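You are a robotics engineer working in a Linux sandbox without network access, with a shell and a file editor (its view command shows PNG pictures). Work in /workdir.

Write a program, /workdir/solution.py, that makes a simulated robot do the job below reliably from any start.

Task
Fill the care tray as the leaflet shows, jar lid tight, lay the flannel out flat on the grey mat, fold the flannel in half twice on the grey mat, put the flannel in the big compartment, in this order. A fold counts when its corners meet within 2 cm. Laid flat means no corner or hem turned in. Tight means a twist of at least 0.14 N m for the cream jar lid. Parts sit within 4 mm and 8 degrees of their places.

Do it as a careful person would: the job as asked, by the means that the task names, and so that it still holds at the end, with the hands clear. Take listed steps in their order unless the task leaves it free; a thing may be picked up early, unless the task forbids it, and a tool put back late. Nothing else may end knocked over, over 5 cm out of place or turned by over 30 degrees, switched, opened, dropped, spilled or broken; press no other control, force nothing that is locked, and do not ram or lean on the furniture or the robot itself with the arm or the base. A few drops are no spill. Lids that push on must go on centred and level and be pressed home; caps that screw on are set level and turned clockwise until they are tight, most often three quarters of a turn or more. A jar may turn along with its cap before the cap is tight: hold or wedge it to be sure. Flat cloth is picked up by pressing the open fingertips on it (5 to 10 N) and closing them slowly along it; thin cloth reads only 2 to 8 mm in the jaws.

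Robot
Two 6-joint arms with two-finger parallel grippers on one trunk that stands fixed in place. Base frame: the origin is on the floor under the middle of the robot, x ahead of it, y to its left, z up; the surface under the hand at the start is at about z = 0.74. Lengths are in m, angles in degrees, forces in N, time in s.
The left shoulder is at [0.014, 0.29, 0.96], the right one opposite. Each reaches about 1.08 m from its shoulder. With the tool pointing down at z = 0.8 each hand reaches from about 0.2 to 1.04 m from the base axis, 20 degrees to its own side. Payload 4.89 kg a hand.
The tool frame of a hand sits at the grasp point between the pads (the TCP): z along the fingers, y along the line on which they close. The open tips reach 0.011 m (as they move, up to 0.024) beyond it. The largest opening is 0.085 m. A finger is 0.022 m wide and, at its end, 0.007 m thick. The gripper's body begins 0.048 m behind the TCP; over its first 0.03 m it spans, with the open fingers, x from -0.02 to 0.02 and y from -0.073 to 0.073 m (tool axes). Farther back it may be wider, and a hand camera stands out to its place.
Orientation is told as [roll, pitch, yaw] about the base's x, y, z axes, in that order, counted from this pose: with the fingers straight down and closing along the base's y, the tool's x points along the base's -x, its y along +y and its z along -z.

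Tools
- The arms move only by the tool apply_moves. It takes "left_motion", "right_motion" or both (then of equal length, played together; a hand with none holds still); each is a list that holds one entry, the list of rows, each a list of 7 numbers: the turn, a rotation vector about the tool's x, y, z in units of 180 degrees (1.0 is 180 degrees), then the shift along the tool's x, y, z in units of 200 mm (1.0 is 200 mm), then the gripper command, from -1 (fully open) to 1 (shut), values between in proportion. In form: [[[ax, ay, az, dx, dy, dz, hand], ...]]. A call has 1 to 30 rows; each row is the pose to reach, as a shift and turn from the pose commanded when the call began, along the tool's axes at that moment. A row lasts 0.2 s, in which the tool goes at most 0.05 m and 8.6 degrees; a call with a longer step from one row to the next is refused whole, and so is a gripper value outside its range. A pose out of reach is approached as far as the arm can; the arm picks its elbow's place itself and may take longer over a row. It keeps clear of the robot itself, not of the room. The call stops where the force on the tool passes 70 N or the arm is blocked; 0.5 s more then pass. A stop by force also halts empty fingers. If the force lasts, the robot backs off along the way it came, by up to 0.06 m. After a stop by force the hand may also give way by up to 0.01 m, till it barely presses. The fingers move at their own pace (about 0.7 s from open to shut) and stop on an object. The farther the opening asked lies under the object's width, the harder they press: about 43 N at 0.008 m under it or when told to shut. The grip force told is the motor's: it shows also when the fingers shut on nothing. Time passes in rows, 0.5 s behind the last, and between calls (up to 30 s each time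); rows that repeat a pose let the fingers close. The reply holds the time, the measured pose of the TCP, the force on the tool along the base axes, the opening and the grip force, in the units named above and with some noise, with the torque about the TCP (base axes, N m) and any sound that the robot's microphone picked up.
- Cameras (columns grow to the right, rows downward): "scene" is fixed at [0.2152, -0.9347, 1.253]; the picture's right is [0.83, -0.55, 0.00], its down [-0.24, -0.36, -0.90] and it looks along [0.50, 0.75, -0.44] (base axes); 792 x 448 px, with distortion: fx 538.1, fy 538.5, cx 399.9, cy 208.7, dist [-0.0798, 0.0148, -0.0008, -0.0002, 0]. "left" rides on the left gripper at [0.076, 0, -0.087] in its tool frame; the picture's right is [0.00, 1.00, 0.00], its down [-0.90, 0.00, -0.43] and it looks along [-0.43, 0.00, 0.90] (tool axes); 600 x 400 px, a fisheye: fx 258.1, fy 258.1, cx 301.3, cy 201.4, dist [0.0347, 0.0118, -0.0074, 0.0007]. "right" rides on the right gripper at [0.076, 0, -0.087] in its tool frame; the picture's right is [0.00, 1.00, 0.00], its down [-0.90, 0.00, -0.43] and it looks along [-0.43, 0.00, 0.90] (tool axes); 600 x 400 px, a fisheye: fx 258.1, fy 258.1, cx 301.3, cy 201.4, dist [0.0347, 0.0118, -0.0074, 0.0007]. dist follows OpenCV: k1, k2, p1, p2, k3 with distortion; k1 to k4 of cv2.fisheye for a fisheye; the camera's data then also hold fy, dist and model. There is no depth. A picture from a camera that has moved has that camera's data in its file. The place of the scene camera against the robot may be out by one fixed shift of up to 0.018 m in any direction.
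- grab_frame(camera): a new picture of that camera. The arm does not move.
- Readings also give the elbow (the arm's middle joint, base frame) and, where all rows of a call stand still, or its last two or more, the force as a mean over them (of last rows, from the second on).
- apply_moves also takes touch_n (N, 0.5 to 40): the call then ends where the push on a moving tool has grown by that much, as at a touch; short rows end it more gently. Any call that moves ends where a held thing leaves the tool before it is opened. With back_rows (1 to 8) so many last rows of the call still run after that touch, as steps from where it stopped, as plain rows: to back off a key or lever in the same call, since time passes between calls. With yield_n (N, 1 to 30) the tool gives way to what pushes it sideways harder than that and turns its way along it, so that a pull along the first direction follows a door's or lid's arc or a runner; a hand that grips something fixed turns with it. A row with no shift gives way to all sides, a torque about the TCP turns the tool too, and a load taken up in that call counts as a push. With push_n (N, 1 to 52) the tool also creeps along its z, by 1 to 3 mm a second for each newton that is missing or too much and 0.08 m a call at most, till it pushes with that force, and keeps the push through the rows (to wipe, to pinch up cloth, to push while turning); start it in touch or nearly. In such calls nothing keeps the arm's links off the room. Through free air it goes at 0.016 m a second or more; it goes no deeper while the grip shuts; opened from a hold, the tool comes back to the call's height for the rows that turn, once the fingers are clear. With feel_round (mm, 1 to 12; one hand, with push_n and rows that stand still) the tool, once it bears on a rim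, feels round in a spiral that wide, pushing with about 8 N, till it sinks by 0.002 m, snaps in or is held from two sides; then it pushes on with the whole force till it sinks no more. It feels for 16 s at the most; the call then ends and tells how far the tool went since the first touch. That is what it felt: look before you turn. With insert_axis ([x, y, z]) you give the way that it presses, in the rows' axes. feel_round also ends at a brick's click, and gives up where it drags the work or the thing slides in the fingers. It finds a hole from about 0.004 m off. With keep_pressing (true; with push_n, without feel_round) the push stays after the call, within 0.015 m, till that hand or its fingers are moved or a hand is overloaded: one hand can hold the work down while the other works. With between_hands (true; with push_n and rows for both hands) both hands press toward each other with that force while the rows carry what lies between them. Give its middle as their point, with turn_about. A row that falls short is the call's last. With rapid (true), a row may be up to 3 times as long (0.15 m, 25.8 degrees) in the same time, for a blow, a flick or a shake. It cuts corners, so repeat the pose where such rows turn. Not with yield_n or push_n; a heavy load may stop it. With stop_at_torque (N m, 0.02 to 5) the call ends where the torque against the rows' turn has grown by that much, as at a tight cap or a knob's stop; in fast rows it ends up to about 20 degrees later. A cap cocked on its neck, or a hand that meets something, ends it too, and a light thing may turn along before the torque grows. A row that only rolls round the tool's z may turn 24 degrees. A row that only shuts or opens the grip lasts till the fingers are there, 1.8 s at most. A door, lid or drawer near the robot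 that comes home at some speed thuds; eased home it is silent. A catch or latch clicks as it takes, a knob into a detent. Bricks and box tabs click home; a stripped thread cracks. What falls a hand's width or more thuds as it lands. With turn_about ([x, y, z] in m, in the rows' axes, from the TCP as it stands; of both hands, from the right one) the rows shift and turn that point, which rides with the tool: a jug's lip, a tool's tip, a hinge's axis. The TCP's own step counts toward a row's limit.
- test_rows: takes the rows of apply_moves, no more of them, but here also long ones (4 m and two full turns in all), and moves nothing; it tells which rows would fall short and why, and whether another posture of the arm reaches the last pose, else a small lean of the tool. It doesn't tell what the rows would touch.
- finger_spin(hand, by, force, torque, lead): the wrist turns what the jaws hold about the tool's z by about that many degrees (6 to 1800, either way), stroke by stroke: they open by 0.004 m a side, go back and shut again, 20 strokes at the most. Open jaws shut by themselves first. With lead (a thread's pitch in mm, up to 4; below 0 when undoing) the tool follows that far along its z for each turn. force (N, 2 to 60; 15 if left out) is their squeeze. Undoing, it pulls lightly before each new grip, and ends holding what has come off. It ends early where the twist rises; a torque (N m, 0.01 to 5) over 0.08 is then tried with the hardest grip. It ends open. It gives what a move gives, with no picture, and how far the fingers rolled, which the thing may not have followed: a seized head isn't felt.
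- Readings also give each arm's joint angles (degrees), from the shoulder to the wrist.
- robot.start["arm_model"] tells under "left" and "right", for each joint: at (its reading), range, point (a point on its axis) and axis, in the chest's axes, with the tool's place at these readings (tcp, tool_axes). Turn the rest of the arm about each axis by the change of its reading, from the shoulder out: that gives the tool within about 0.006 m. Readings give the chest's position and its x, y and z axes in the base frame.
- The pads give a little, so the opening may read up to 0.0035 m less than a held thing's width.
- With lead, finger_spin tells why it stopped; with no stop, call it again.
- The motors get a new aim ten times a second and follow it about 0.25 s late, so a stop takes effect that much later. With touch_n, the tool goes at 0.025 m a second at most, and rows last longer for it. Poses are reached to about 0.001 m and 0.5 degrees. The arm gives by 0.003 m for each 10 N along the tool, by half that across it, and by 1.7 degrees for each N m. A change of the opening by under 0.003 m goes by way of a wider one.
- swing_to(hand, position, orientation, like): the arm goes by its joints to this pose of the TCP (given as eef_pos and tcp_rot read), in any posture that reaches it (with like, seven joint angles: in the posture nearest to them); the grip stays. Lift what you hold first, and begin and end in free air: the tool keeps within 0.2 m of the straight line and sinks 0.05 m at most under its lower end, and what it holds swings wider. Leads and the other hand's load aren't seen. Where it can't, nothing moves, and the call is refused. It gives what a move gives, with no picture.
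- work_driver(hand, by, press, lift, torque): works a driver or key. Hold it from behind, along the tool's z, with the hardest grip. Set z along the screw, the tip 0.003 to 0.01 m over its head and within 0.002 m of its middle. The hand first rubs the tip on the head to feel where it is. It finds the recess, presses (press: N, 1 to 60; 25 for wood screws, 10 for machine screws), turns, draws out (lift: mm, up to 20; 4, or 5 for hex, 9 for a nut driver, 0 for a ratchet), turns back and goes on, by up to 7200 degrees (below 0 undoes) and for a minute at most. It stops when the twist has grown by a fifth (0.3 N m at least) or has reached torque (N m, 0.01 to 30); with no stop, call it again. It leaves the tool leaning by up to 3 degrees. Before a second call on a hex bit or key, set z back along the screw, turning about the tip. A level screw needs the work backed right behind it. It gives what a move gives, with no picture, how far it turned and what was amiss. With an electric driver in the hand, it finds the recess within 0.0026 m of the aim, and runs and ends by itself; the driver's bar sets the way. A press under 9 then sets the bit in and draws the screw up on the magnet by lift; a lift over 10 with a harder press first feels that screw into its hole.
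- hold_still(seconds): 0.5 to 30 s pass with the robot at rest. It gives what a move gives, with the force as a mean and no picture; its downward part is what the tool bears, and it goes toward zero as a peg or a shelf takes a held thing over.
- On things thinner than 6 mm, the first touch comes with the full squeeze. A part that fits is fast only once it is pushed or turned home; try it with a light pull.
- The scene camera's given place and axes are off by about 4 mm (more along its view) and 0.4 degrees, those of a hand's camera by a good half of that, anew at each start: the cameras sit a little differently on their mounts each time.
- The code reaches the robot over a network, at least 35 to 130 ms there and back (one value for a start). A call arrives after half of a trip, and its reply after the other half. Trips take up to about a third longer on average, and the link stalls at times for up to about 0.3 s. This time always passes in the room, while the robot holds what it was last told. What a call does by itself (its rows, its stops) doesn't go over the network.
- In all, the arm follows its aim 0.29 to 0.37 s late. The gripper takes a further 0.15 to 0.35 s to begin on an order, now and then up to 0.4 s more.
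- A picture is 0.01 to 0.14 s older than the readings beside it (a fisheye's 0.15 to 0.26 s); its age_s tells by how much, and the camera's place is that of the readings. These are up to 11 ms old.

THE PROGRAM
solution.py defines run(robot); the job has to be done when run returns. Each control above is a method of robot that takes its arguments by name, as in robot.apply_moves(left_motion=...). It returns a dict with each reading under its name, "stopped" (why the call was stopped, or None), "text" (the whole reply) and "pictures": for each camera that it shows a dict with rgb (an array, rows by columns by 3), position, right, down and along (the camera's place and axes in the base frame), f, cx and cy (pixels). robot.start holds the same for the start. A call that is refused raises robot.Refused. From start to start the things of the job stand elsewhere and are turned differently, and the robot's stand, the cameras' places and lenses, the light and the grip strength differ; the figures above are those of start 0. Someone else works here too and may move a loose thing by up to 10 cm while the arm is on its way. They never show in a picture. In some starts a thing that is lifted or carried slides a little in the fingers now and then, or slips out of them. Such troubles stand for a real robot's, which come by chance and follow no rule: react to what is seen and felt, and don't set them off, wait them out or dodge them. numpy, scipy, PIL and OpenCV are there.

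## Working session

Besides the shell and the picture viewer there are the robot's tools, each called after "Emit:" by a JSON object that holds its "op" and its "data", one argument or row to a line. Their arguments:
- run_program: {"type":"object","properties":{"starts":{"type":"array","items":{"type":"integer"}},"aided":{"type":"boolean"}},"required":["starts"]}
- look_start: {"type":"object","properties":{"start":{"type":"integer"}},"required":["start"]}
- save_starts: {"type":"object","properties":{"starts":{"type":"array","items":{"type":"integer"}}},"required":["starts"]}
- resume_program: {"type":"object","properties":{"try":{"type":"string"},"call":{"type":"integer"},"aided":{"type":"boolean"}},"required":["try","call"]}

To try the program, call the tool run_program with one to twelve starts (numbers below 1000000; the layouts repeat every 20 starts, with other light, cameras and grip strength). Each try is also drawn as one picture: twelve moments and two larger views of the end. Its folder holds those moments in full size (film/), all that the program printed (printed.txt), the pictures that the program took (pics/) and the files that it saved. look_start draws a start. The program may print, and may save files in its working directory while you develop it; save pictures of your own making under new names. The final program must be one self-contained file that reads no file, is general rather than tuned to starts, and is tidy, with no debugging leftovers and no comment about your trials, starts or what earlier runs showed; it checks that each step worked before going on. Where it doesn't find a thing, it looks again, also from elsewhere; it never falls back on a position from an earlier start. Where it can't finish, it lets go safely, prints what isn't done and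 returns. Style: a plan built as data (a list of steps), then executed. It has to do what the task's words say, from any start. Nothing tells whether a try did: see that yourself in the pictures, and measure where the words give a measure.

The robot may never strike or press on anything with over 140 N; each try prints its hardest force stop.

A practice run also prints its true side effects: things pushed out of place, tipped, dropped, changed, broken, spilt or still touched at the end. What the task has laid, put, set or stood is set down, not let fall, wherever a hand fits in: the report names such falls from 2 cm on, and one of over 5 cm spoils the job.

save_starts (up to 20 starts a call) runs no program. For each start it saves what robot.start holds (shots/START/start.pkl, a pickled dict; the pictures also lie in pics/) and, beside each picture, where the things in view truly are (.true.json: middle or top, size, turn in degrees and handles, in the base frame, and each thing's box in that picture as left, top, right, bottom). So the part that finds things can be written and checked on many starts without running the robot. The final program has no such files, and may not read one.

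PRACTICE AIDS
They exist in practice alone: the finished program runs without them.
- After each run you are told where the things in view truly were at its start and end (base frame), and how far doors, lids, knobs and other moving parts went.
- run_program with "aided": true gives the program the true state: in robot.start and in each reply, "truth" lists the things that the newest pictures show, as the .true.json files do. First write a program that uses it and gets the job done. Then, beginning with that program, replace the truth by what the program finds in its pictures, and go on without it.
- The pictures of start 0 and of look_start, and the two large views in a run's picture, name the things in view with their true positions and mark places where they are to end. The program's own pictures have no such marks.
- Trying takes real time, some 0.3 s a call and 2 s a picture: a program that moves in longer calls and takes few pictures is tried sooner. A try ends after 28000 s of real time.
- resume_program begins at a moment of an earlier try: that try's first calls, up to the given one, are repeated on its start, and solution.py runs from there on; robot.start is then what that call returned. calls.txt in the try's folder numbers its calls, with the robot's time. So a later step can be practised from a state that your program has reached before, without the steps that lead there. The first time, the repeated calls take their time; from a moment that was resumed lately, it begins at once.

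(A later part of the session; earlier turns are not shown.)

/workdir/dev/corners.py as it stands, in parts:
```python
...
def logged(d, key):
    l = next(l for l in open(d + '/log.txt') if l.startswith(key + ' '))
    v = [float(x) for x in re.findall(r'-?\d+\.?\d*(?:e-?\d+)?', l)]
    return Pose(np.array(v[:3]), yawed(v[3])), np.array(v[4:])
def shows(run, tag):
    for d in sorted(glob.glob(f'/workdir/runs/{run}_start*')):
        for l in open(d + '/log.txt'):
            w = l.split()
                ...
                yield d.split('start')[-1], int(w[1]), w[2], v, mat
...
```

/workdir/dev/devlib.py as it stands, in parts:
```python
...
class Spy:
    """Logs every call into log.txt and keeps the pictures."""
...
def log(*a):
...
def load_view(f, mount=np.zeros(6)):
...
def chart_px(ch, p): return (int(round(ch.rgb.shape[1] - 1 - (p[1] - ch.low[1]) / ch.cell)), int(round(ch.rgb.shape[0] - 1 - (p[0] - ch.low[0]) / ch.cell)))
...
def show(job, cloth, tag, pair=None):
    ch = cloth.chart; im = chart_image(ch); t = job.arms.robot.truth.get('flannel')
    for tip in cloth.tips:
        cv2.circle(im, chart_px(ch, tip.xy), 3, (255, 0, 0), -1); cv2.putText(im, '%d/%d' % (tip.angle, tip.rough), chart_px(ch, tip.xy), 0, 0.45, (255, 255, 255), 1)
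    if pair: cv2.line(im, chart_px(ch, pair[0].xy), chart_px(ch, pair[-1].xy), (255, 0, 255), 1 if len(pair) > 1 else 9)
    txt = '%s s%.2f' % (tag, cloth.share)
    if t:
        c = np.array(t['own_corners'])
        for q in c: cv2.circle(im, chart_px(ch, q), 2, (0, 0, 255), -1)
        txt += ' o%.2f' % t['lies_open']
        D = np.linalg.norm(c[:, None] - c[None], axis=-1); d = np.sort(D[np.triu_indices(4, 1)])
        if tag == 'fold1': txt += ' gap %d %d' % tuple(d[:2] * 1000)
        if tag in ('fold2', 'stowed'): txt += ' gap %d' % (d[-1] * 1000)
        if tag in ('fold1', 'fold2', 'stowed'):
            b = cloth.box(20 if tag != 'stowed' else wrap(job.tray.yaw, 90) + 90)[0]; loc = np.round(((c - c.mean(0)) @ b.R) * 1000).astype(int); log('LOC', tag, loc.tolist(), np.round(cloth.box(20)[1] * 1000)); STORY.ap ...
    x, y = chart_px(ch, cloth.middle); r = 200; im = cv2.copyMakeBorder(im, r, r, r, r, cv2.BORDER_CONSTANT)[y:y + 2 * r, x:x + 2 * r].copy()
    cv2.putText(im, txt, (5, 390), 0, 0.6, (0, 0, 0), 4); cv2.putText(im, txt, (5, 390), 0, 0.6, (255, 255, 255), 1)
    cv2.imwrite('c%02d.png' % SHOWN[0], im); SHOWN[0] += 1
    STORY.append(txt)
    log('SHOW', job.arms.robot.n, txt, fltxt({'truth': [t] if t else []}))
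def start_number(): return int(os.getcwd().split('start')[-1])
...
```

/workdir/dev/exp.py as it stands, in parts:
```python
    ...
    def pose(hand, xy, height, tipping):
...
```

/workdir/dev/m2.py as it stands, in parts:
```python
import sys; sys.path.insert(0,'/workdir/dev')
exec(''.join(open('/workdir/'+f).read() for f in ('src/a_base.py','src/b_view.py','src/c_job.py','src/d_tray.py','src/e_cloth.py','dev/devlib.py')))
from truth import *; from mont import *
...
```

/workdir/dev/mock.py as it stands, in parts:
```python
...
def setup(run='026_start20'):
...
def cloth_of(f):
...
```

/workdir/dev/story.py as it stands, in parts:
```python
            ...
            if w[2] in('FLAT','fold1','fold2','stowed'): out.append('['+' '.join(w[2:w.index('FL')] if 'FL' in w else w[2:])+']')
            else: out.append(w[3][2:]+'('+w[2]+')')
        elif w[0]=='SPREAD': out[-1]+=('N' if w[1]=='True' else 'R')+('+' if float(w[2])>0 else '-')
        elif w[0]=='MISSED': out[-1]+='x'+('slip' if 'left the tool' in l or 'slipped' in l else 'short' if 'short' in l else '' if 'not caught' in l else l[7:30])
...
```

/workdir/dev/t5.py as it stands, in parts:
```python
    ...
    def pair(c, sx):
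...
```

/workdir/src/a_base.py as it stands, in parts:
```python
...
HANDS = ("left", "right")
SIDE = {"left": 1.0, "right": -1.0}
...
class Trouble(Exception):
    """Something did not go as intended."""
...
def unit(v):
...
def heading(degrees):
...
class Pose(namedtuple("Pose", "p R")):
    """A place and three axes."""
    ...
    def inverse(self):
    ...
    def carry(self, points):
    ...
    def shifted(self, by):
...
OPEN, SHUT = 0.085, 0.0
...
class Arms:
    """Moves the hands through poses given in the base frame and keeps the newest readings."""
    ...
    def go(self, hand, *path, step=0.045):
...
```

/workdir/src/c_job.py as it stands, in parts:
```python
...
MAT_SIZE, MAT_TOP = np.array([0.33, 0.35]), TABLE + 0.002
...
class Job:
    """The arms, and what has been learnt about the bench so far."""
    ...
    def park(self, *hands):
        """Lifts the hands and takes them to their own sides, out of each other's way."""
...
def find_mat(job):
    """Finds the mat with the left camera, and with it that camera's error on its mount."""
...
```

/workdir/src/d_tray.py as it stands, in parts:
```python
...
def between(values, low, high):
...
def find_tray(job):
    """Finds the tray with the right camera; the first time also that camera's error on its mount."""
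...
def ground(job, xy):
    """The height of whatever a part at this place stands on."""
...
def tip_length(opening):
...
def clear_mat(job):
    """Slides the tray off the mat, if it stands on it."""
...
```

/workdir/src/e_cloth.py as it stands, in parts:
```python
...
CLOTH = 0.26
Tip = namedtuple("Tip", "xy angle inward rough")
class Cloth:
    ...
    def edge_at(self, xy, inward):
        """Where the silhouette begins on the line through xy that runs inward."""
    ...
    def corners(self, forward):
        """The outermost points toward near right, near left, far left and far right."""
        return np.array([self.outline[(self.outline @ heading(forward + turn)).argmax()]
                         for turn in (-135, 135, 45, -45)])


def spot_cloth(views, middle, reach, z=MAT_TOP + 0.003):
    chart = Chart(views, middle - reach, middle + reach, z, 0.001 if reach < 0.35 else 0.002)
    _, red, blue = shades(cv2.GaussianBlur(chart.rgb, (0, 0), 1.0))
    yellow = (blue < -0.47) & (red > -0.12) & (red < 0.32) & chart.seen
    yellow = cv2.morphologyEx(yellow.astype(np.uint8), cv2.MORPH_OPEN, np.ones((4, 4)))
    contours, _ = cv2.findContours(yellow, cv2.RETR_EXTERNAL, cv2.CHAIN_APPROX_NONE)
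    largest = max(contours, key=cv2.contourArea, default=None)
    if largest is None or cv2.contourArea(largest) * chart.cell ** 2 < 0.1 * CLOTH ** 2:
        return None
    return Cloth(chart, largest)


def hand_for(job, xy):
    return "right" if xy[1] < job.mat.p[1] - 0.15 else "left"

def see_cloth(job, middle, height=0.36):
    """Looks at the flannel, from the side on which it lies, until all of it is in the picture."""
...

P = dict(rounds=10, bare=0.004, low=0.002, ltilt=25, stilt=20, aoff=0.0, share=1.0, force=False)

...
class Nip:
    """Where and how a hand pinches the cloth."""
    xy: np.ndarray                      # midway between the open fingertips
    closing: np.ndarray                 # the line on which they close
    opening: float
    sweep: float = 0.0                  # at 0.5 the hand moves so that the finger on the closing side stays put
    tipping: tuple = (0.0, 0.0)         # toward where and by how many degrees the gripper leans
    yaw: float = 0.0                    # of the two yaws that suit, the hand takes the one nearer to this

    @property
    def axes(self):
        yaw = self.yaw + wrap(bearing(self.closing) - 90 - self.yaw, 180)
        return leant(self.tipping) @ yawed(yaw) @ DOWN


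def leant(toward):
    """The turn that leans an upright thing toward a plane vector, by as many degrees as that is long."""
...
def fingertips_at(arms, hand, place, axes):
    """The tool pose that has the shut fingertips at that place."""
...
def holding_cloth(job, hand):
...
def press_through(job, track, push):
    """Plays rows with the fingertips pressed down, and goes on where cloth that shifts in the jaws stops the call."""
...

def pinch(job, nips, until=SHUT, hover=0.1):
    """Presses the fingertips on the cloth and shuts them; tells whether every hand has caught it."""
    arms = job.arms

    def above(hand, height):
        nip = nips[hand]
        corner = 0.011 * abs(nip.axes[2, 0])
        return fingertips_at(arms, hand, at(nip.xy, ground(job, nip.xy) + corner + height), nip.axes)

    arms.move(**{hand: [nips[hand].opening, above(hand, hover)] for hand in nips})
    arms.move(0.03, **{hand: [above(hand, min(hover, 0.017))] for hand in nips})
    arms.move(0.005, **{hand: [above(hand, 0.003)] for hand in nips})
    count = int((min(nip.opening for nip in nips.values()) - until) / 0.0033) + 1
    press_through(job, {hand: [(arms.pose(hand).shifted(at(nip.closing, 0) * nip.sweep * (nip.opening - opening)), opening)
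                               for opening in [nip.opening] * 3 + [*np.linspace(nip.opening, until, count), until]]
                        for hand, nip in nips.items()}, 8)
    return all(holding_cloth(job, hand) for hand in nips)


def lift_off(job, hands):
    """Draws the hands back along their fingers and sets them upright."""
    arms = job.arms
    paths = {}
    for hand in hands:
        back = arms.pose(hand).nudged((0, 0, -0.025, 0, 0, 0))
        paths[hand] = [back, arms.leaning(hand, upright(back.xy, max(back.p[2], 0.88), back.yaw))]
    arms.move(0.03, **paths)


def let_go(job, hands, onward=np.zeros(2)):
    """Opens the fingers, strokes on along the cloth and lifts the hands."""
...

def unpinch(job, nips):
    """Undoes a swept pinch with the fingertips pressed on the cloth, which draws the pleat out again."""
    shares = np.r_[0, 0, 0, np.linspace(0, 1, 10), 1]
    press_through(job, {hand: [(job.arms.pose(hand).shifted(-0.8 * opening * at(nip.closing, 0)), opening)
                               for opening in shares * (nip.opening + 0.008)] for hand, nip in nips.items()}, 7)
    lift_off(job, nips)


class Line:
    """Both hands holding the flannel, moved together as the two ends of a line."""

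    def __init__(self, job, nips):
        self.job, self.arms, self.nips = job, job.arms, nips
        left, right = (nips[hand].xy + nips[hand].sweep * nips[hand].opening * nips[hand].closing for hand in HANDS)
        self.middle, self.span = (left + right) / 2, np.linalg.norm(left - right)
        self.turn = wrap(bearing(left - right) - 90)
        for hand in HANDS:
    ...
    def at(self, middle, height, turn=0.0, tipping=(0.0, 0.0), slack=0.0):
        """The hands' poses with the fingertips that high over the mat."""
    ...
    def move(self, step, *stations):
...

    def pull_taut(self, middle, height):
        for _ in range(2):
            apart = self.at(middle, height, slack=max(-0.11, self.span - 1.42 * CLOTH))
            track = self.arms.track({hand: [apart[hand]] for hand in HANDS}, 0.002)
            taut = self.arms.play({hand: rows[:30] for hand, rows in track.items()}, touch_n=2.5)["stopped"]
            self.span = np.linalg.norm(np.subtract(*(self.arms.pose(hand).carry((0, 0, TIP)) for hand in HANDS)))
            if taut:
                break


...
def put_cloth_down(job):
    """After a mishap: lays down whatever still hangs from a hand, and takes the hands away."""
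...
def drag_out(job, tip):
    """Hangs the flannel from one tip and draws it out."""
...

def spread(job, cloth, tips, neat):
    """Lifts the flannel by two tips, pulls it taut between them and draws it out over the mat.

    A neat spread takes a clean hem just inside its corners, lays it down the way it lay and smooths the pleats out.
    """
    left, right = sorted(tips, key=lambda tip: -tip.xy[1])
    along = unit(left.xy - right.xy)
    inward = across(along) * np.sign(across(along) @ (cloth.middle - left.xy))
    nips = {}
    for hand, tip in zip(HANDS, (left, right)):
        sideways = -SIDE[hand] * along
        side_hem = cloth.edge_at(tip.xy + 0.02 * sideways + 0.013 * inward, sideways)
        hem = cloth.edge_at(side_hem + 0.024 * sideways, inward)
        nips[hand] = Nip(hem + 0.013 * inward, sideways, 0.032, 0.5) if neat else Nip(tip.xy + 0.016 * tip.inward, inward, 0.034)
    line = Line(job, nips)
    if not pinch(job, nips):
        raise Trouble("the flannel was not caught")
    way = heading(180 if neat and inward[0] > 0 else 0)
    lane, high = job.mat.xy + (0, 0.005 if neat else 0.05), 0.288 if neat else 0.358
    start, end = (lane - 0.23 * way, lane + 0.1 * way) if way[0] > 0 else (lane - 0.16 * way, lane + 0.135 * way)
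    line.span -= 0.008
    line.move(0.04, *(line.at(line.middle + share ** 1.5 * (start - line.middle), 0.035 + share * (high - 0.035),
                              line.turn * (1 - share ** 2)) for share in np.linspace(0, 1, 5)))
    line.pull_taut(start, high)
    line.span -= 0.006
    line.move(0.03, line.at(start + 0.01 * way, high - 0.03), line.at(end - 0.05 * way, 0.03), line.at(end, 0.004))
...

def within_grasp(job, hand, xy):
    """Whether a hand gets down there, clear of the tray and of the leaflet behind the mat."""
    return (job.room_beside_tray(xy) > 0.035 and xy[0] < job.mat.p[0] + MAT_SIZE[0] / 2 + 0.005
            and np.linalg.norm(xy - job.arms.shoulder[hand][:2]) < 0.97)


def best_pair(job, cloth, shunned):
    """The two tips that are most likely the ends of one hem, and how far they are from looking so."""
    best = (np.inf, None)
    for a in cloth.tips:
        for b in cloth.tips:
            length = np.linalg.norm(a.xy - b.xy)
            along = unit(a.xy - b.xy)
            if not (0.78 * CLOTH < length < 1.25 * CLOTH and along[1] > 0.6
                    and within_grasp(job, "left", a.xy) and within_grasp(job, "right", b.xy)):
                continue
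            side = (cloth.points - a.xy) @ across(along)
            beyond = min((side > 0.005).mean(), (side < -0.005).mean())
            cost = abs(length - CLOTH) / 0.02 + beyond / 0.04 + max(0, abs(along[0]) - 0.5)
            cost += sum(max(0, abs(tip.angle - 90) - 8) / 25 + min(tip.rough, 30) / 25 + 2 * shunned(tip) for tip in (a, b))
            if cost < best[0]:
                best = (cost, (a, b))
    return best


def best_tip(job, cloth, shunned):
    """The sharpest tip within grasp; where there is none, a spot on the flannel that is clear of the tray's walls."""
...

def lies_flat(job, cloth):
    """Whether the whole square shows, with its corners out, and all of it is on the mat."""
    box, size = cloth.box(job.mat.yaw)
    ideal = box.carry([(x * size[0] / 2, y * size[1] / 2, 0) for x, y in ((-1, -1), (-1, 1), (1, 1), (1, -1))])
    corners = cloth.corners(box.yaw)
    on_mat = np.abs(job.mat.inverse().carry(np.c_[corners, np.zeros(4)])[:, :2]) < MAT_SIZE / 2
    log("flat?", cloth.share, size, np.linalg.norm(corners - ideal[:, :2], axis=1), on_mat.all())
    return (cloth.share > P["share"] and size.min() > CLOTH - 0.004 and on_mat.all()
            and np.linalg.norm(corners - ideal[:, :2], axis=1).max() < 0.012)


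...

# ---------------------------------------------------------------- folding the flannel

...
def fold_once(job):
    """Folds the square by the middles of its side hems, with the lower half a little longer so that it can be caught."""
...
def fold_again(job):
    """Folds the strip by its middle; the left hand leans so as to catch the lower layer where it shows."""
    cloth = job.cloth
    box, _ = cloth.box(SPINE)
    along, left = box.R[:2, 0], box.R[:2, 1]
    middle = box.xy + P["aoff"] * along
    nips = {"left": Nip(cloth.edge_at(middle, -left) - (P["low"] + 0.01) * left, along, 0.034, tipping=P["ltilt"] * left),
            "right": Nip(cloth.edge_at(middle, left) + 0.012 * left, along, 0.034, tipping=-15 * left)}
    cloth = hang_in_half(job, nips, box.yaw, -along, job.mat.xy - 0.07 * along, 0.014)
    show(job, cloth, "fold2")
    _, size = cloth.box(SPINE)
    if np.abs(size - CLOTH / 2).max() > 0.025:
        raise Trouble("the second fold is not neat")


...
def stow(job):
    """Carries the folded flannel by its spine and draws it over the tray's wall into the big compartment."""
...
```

```bash
cd /workdir; cp src/e_cloth.py dev/e_cloth_030.py; python3 - <<'EOF'
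import re
s = open('src/e_cloth.py').read()
def sub(a, b):
    global s
    assert s.count(a) == 1, (s.count(a), a)
    s = s.replace(a, b)
def cut(a, b, new):
    global s
    i, j = s.index(a), s.index(b)
    s = s[:i] + new + s[j:]
sub('''                         for turn in (-135, 135, 45, -45)])
''', '''                         for turn in (-135, 135, 45, -45)])

    def flaws(self, forward):
        """The corners, and the way from each to where its two hems would meet if they ran on straight."""
        box, size = self.box(forward)
        local = (self.outline - box.xy) @ box.R[:2, :2] / (size / 2)

        def hem(axis, sign, end):
            """The offset of a hem at one of its ends, going by its two halves."""
            halves = [np.median(local[(sign * local[:, axis] > 0) & between(half * local[:, 1 - axis], 0, 0.75), axis])
                      for half in (end, -end)]
            return halves[0] + 0.8 * (halves[0] - halves[1])

        meets = [(hem(0, x, y), hem(1, y, x), 0) for x, y in ((-1, -1), (-1, 1), (1, 1), (1, -1))]
        corners = self.corners(box.yaw)
        return corners, box.carry(meets * np.r_[size / 2, 0])[:, :2] - corners
''')
sub("P = dict(rounds=10, bare=0.004, low=0.002, ltilt=25, stilt=20, aoff=0.0, share=1.0, force=False)",
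    "P = dict(rounds=25, bare=0.003, drag=0.01, ltilt=18, stilt=20, aoff=0.0, share=1.0, tol=0.007, until=1e9, iron=6)")
sub('''    yaw: float = 0.0                    # of the two yaws that suit, the hand takes the one nearer to this
''', '''    yaw: float = 0.0                    # of the two yaws that suit, the hand takes the one nearer to this
    slide: float = 0.0                  # it lands upright so far out on the side it leans to, and slides the top layer in
''')
cut('def pinch(job', 'def lift_off', '''def nip_pose(job, hand, nip, height, slid=0.0, tipped=0.0):
    """The tool pose for a nip, that high over the ground and so far on with its slide and its lean."""
    xy = nip.xy + (1 - slid) * nip.slide * unit(nip.tipping)
    axes = leant((tipped - 1) * bool(nip.slide) * np.array(nip.tipping)) @ nip.axes
    return fingertips_at(job.arms, hand, at(xy, ground(job, nip.xy) + 0.011 * abs(nip.axes[2, 0]) + height), axes)


def touch_down(job, nips, hover=0.1):
    job.arms.move(**{hand: [nip.opening, nip_pose(job, hand, nip, hover)] for hand, nip in nips.items()})
    for step, height in ((0.03, min(hover, 0.017)), (0.005, 0.003)):
        job.arms.move(step, **{hand: [nip_pose(job, hand, nip, height)] for hand, nip in nips.items()})


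def pinch(job, nips, until=SHUT, hover=0.1):
    """Presses the fingertips on the cloth and shuts them; tells whether every hand has caught it."""
    touch_down(job, nips, hover)
    stages = [(0, 0)] * 3
    if any(nip.slide for nip in nips.values()):
        stages += [(k / 4, 0) for k in (0, 1, 2, 3, 4, 4)] + [(1, k / 3) for k in (1, 2, 3, 3, 3)]
    count = int((min(nip.opening for nip in nips.values()) - until) / 0.0033) + 1
    track = {}
    for hand, nip in nips.items():
        poses = [nip_pose(job, hand, nip, 0.003, *stage) for stage in stages]
        track[hand] = [(pose, nip.opening) for pose in poses]
        track[hand] += [(poses[-1].shifted(at(nip.closing, 0) * nip.sweep * (nip.opening - opening)), opening)
                        for opening in [*np.linspace(nip.opening, until, count), until]]
    press_through(job, track, 8)
    return all(holding_cloth(job, hand) for hand in nips)


''')
sub('''class Line:''', '''def iron(job, strokes):
    """Smooths corners, given for each hand as place and way: one fingertip stays put while the other strokes outward."""
    nips = {hand: Nip(xy - 0.054 * way, way, 0.008, yaw=-30 * SIDE[hand]) for hand, (xy, way) in strokes.items()}
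    touch_down(job, nips)
    openings = np.r_[0.008, 0.008, 0.008, np.linspace(0.008, 0.072, 17), 0.072]
    press_through(job, {hand: [(job.arms.pose(hand).shifted(at(nip.closing * (opening - nip.opening) / 2,
                                                               tip_length(opening) - tip_length(nip.opening))), opening)
                               for opening in openings] for hand, nip in nips.items()}, P["iron"])
    lift_off(job, nips)


class Line:''')
sub('''    def pull_taut(self, middle, height):
        for _ in range(2):
            apart = self.at(middle, height, slack=''', '''    def pull_taut(self, middle, height, turn):
        for _ in range(2):
            apart = self.at(middle, height, turn, slack=''')
sub('def spread(job, cloth, tips, neat):', 'def spread(job, cloth, tips, neat, turn=0.0):')
sub('''smooths the pleats out.
    """''', '''smooths the pleats out.
    Gives the two places at which it let go.
    """''')
cut('    way = heading(180 if neat', 'def within_grasp', '''    way = heading(turn + (180 if neat and inward[0] > 0 else 0))
    lane = job.mat.xy + ((-0.04, 0.04) if turn else (0, 0.005) if neat else (0, 0.05))
    start, end = (lane - 0.23 * way, lane + 0.1 * way) if way[0] > 0 else (lane - 0.16 * way, lane + 0.135 * way)
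    high = 0.288 if neat else 0.358
    line.span -= 0.008
    line.move(0.04, *(line.at(line.middle + share ** 1.5 * (start - line.middle), 0.035 + share * (high - 0.035),
                              line.turn + share ** 2 * (turn - line.turn)) for share in np.linspace(0, 1, 5)))
    line.pull_taut(start, high, turn)
    line.span -= 0.006
    line.move(0.03, line.at(start + 0.01 * way, high - 0.03, turn), line.at(end - 0.05 * way, 0.03, turn), line.at(end, 0.004, turn))
    log("SPREAD", neat, way[0], line.span, turn)
    places = [job.arms.pose(hand).xy for hand in HANDS]
    if neat:
        unpinch(job, nips)
    else:
        let_go(job, HANDS)
    return places


''')
sub('def best_pair(job, cloth, shunned):', 'def best_pair(job, cloth, shunned, held):')
sub('''            if cost < best[0]:
                best = (cost, (a, b))''', '''            cost += 3 * (bool(held) and np.linalg.norm(np.subtract(held, (a.xy, b.xy)), axis=1).max() < 0.065)
            if cost < best[0]:
                best = (cost, (a, b))''')
cut('def lies_flat', '# ---------------------------------------------------------------- folding', '''def spread_out(job, cloth):
    """Whether the whole square shows, all of it on the mat."""
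    box, size = cloth.box(job.mat.yaw)
    corners = job.mat.inverse().carry(np.c_[cloth.corners(box.yaw), np.zeros(4)])[:, :2]
    return cloth.share > 0.98 and size.min() > CLOTH - 0.006 and (np.abs(corners) < MAT_SIZE / 2 - 0.003).all()


def smooth_corners(job, cloth, tolerance):
    """Irons puckered corners as long as that helps; tells whether the flannel then lies flat."""
    before = np.inf
    for _ in range(4):
        corners, flaws = cloth.flaws(job.mat.yaw)
        outward = np.array([unit(corner - cloth.middle) for corner in corners])
        sizes = np.linalg.norm(flaws, axis=1) * ((flaws * outward).sum(1) > -0.002)
        log("flat?", cloth.share, cloth.box(job.mat.yaw)[1], sizes)
        if sizes.max() < tolerance and cloth.share > P["share"]:
            return True
        if sizes.max() > 0.025 or sizes.sum() > before - 0.002:
            break
        before = sizes.sum()
        worst = {"left": max((1, 2), key=sizes.item), "right": max((0, 3), key=sizes.item)}
        strokes = {hand: (corners[k] - 0.007 * outward[k], unit(flaws[k] + 0.004 * outward[k]))
                   for hand, k in worst.items() if sizes[k] >= min(0.005, sizes.max())}
        show(job, cloth, "iron" + ",".join("%d" % (1e3 * size) for size in sizes),
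             [Tip(xy + reach * way, 0, 0, 0) for xy, way in strokes.values() for reach in (-0.054, 0.012)])
        job.park(*(hand for hand in HANDS if hand not in strokes))
        iron(job, strokes)
        cloth = see_cloth(job, cloth.middle)
    return False


def lay_flat(job):
    """Works the flannel out, round by round, until the whole square lies smooth on the mat."""
    middle = job.mat.xy + (0, 0.26) if job.cloth is None else job.cloth.middle
    missed, held, stalls = [], [], 0

    def shunned(tip):
        return sum(np.linalg.norm(tip.xy - xy) < 0.015 for xy in missed)

    for attempt in range(P["rounds"]):
        if job.arms.readings["clock"] > P["until"]:
            break
        cloth = see_cloth(job, middle)
        tips = []
        try:
            if spread_out(job, cloth) and smooth_corners(job, cloth, P["tol"] + 0.0005 * max(attempt - 6, 0)):
                return show(job, job.cloth, "FLAT")
            cloth = job.cloth
            cost, tips = best_pair(job, cloth, shunned, held)
            if cost > 9 or cloth.share < 0.3:
                tips = [best_tip(job, cloth, shunned)]
            show(job, cloth, "%.1f" % cost, tips)
            stalls = stalls + 1 if 0.8 < cloth.share < 1.0 else 0
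            if len(tips) == 1:
                held = drag_out(job, *tips)
            else:
                square = all(abs(tip.angle - 90) < 20 for tip in tips)
                held = spread(job, cloth, tips, cloth.share > (0.55 if square else 0.8), -60 * (stalls % 4 == 3))
            missed = []
        except Trouble as trouble:
            log("MISSED", trouble)
            STORY.append("x" + str(trouble)[-12:])
            missed += [tip.xy for tip in tips]
            put_cloth_down(job)
        middle = job.mat.xy - (0.03, -0.03)
    raise Trouble("the flannel does not lie flat")


''')
sub('''    """Folds the strip by its middle; the left hand leans so as to catch the lower layer where it shows."""''',
    '''    """Folds the strip by its middle; at its open side the left hand slides the upper layer back to catch the lower one too."""''')
sub('''Nip(cloth.edge_at(middle, -left) - (P["low"] + 0.01) * left, along, 0.034, tipping=P["ltilt"] * left)''',
    '''Nip(cloth.edge_at(middle, -left) - (0.002 + P["drag"]) * left, along, 0.034, tipping=P["ltilt"] * left, slide=P["drag"])''')
sub("if np.abs(size - CLOTH / 2).max() > 0.025:", "if np.abs(size - CLOTH / 2).max() > 0.015:")
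open('src/e_cloth.py', 'w').write(s)
d = open('dev/devlib.py').read()
d = d.replace("    if pair: cv2.line(im, chart_px(ch, pair[0].xy), chart_px(ch, pair[-1].xy), (255, 0, 255), 1 if len(pair) > 1 else 9)",
 "    for k in range(0, len(pair or []), 2): cv2.line(im, chart_px(ch, pair[k].xy), chart_px(ch, pair[min(k + 1, len(pair) - 1)].xy), (255, 0, 255), 1 if len(pair) > 1 else 9)")
open('dev/devlib.py', 'w').write(d)
t = open('dev/story.py').read()
t = t.replace("else: out.append(w[3][2:]+'('+w[2]+')')", "else: out.append(w[3][1:].lstrip('0')+'('+w[2]+')')").replace("('+' if float(w[2])>0 else '-')", "('+' if float(w[2])>0 else '-')+('T' if len(w)>4 and float(w[4]) else '')")
open('dev/story.py', 'w').write(t)
EOF
cat > dev/t6.py <<'EOF'
def run(robot):
    robot = Spy(robot); job = Job(Arms(robot)); n = start_number()
    try:
        find_mat(job); log('mat', job.mat.p, job.mat.yaw, job.mount_error['left'])
        find_tray(job); clear_mat(job); log('tray', job.tray.p, job.tray.yaw, job.mount_error['right'])
        P['until'] = 620
        for cycle in range(3):
            if job.arms.readings['clock'] > 480: break
            log('CYCLE')
            try:
                lay_flat(job); fold_once(job); fold_again(job); stow(job)
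            except Trouble as e:
                log('TROUBLE', e); STORY.append('TROUBLE %s' % e); put_cloth_down(job)
    except Trouble as e: print('TROUBLE', e); log('TROUBLE', e)
EOF
dev/mk t6; cat > /tmp/f.py <<'EOF'
import sys; sys.path.insert(0, '/workdir/dev')
from corners import *
for s, n, tag, v, mat in shows('030', ['FLAT']):
    cl = spot_cloth([v], mat.xy, 0.3); c, f = cl.flaws(0); out = np.array([unit(k - cl.middle) for k in c])
    print(s, n, round(cl.share, 3), np.round(np.linalg.norm(f, axis=1) * 1e3), np.round((f * out).sum(1) * 1e3))
exec(open('/workdir/dev/mock.py').read())
m, job = setup(); solution.see_cloth = lambda *a: cl; solution.show = lambda *a: None
cl = cloth_of('/workdir/runs/030_start64/p112.pkl'); job.mat = logged('/workdir/runs/030_start64', 'mat')[0]; cl = spot_cloth([load_view('/workdir/runs/030_start64/p112.pkl')], job.mat.xy, 0.3); job.cloth = cl
VERB = True
print(spread_out(job, cl), smooth_corners(job, cl, 0.007))
cost, tips = best_pair(job, cl, lambda t: 0, []); print(cost); h = spread(job, cl, tips, True, -60); print(h)
cl = spot_cloth([load_view('/workdir/runs/030_start65/p078.pkl')], np.array([0.777, 0.045]), 0.3); job.cloth = cl; job.mat = Pose(np.array([0.777, 0.045, MAT_TOP]), np.eye(3))
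try: fold_again(job)
except Trouble as e: print(e)
EOF
python3 /tmp/f.py
```

```text
60 108 1.039 [ 3.  4. 18.  3.] [ 3.  1. 13.  3.]
60 244 0.964 [ 5. 21.  9. 23.] [ -5. -12.   9.  21.]
62 119 1.034 [3. 9. 4. 1.] [ 3.  9.  3. -0.]
63 66 1.024 [3. 8. 2. 3.] [ 3.  5. -1.  3.]
64 112 1.045 [ 4.  2. 14.  4.] [ 2.  2. 11.  1.]
64 227 0.969 [ 2.  7. 12.  7.] [ 1.  6. 11.  5.]
65 63 1.035 [8. 3. 1. 3.] [ 6.  1. -1.  3.]
65 153 1.026 [9. 8. 8. 1.] [9. 5. 8. 0.]
67 218 1.024 [ 3.  6.  6. 18.] [ 1. -2.  4. 13.]
69 91 1.039 [3. 3. 3. 7.] [3. 3. 2. 5.]
72 114 1.02 [8. 7. 2. 2.] [ 7.  6. -0. -1.]
72 231 1.002 [ 3.  4.  9. 12.] [0. 3. 1. 9.]
76 113 1.011 [ 5. 23.  8.  1.] [ 1. -2.  6.  1.]
77 120 1.028 [ 5. 12.  3.  2.] [ 5. 12.  1.  0.]
77 235 1.031 [ 3.  2.  9. 10.] [0. 1. 4. 9.]
78 103 1.049 [5. 4. 1. 1.] [5. 3. 1. 1.]
l 13 [0.777 0.253 0.865] [  0.   0. -74.] 0.008 
r 13 [0.777 0.017 0.865] [ 0.  0. 86.] 0.008 
l 3 [0.777 0.253 0.782] [  0.   0. -74.] 0.008 
r 3 [0.777 0.017 0.782] [ 0.  0. 86.] 0.008 
l 3 [0.777 0.253 0.768] [  0.   0. -74.] 0.008 
r 3 [0.777 0.017 0.768] [ 0.  0. 86.] 0.008 
l 21 [0.807 0.262 0.76 ] [  0.   0. -74.] 0.072 {'push_n': 6}
r 21 [0.809 0.014 0.76 ] [ 0.  0. 86.] 0.072 {'push_n': 6}
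l 5 [0.807 0.262 0.88 ] [  0.   0. -74.] 0.072 
r 5 [0.809 0.014 0.88 ] [ 0.  0. 86.] 0.072 
True False
0.7766134174096805
l 12 [0.589 0.257 0.865] [ 0.  0. -0.] 0.032 
r 12 [0.587 0.039 0.865] [ 0.  0. -0.] 0.032 
l 3 [0.589 0.257 0.782] [ 0.  0. -0.] 0.032 
r 3 [0.587 0.039 0.782] [ 0.  0. -0.] 0.032 
l 3 [0.589 0.257 0.768] [ 0.  0. -0.] 0.032 
r 3 [0.587 0.039 0.768] [ 0.  0. -0.] 0.032 
l 14 [0.589 0.241 0.768] [ 0.  0. -0.] 0.002 {'push_n': 8}
r 14 [0.587 0.055 0.768] [ 0.  0. -0.] 0.002 {'push_n': 8}
l 13 [0.843 0.091 1.053] [  1.  -1. -60.] 0.002 
r 13 [6.890e-01 1.000e-03 1.053e+00] [  0.   0. -60.] 0.002 
l 28 [0.888 0.119 1.053] [  5.  -6. -60.] 0.002 {'touch_n': 2.5}
r 28 [ 0.642 -0.026  1.053] [  0.   0. -60.] 0.002 {'touch_n': 2.5}
l 21 [0.921 0.14  1.052] [  9. -10. -60.] 0.002 {'touch_n': 2.5}
r 21 [ 0.607 -0.046  1.053] [  0.   0. -60.] 0.002 {'touch_n': 2.5}
l 15 [0.776 0.392 0.769] [  0.   0. -60.] 0.002 
r 15 [0.462 0.211 0.769] [  0.   0. -60.] 0.002 
l 14 [0.776 0.424 0.769] [  0.   0. -60.] 0.04 {'push_n': 7}
r 14 [0.462 0.179 0.769] [  0.   0. -60.] 0.04 {'push_n': 7}
l 4 [0.776 0.424 0.88 ] [  0.   0. -60.] 0.04 
r 4 [0.462 0.179 0.88 ] [  0.   0. -60.] 0.04 
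[array([0.77617021, 0.39221343]), array([0.46162979, 0.21061343])]
l 23 [0.743 0.109 0.868] [  0.   0. -71.] 0.034 
r 23 [ 0.784 -0.007  0.867] [ -0. -15. 109.] 0.034 
l 3 [0.743 0.109 0.785] [  0.   0. -71.] 0.034 
r 3 [ 0.784 -0.007  0.784] [  0. -15. 109.] 0.034 
l 3 [0.743 0.109 0.771] [  0.   0. -71.] 0.034 
r 3 [ 0.784 -0.007  0.77 ] [  0. -15. 109.] 0.034 
l 26 [0.744 0.107 0.77 ] [  0. -18. -71.] 0.002 {'push_n': 8}
r 26 [ 0.784 -0.007  0.77 ] [  0. -15. 109.] 0.002 {'push_n': 8}
l 15 [0.861 0.139 0.911] [  0. -18. -71.] 0.002 
r 15 [0.897 0.023 0.911] [-11. -16. 112.] 0.002 
l 17 [0.684 0.077 0.777] [ 21. -17. -77.] 0.002 
r 17 [ 0.723 -0.037  0.777] [-21. -14. 114.] 0.002 
l 3 [0.67  0.072 0.777] [ 21. -17. -77.] 0.03 
r 3 [ 0.709 -0.042  0.777] [-21. -14. 114.] 0.03 
l 5 [0.659 0.076 0.88 ] [  0.   0. -71.] 0.03 
r 5 [ 0.704 -0.051  0.88 ] [  0.   0. 109.] 0.03 
the second fold is not neat
```

```bash
cd /workdir; python3 - <<'EOF'
s = open('src/e_cloth.py').read()
def sub(a, b):
    global s
    assert s.count(a) == 1, (s.count(a), a)
    s = s.replace(a, b)
sub('''def unpinch(job, nips):
    """Undoes a swept pinch with the fingertips pressed on the cloth, which draws the pleat out again."""''', '''def unpinch(job, nips, leftward):
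    """Undoes swept pinches along a hem with the fingertips pressed on the cloth, which draws the pleats out again."""''')
sub("shifted(-0.8 * opening * at(nip.closing, 0))", "shifted(0.8 * opening * SIDE[hand] * at(leftward, 0))")
sub("        unpinch(job, nips)\n", "        unpinch(job, nips, heading(turn + 90))\n")
sub("sizes = np.linalg.norm(flaws, axis=1) * ((flaws * outward).sum(1) > -0.002)", "flaws -= outward * np.minimum((flaws * outward).sum(1, keepdims=True), 0)\n        sizes = np.linalg.norm(flaws, axis=1)")
open('src/e_cloth.py', 'w').write(s)
EOF
dev/mk t6; python3 /tmp/f.py | sed -n '27,48p'
```

```text
True False
0.7766134174096805
l 12 [0.589 0.257 0.865] [ 0.  0. -0.] 0.032 
r 12 [0.587 0.039 0.865] [ 0.  0. -0.] 0.032 
l 3 [0.589 0.257 0.782] [ 0.  0. -0.] 0.032 
r 3 [0.587 0.039 0.782] [ 0.  0. -0.] 0.032 
l 3 [0.589 0.257 0.768] [ 0.  0. -0.] 0.032 
r 3 [0.587 0.039 0.768] [ 0.  0. -0.] 0.032 
l 14 [0.589 0.241 0.768] [ 0.  0. -0.] 0.002 {'push_n': 8}
r 14 [0.587 0.055 0.768] [ 0.  0. -0.] 0.002 {'push_n': 8}
l 13 [0.843 0.091 1.053] [  1.  -1. -60.] 0.002 
r 13 [6.890e-01 1.000e-03 1.053e+00] [  0.   0. -60.] 0.002 
l 28 [0.888 0.119 1.053] [  5.  -6. -60.] 0.002 {'touch_n': 2.5}
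r 28 [ 0.642 -0.026  1.053] [  0.   0. -60.] 0.002 {'touch_n': 2.5}
l 21 [0.921 0.14  1.052] [  9. -10. -60.] 0.002 {'touch_n': 2.5}
r 21 [ 0.607 -0.046  1.053] [  0.   0. -60.] 0.002 {'touch_n': 2.5}
l 15 [0.776 0.392 0.769] [  0.   0. -60.] 0.002 
r 15 [0.462 0.211 0.769] [  0.   0. -60.] 0.002 
l 14 [0.804 0.408 0.769] [  0.   0. -60.] 0.04 {'push_n': 7}
r 14 [0.434 0.195 0.769] [  0.   0. -60.] 0.04 {'push_n': 7}
l 4 [0.804 0.408 0.88 ] [  0.   0. -60.] 0.04 
r 4 [0.434 0.195 0.88 ] [  0.   0. -60.] 0.04 
```

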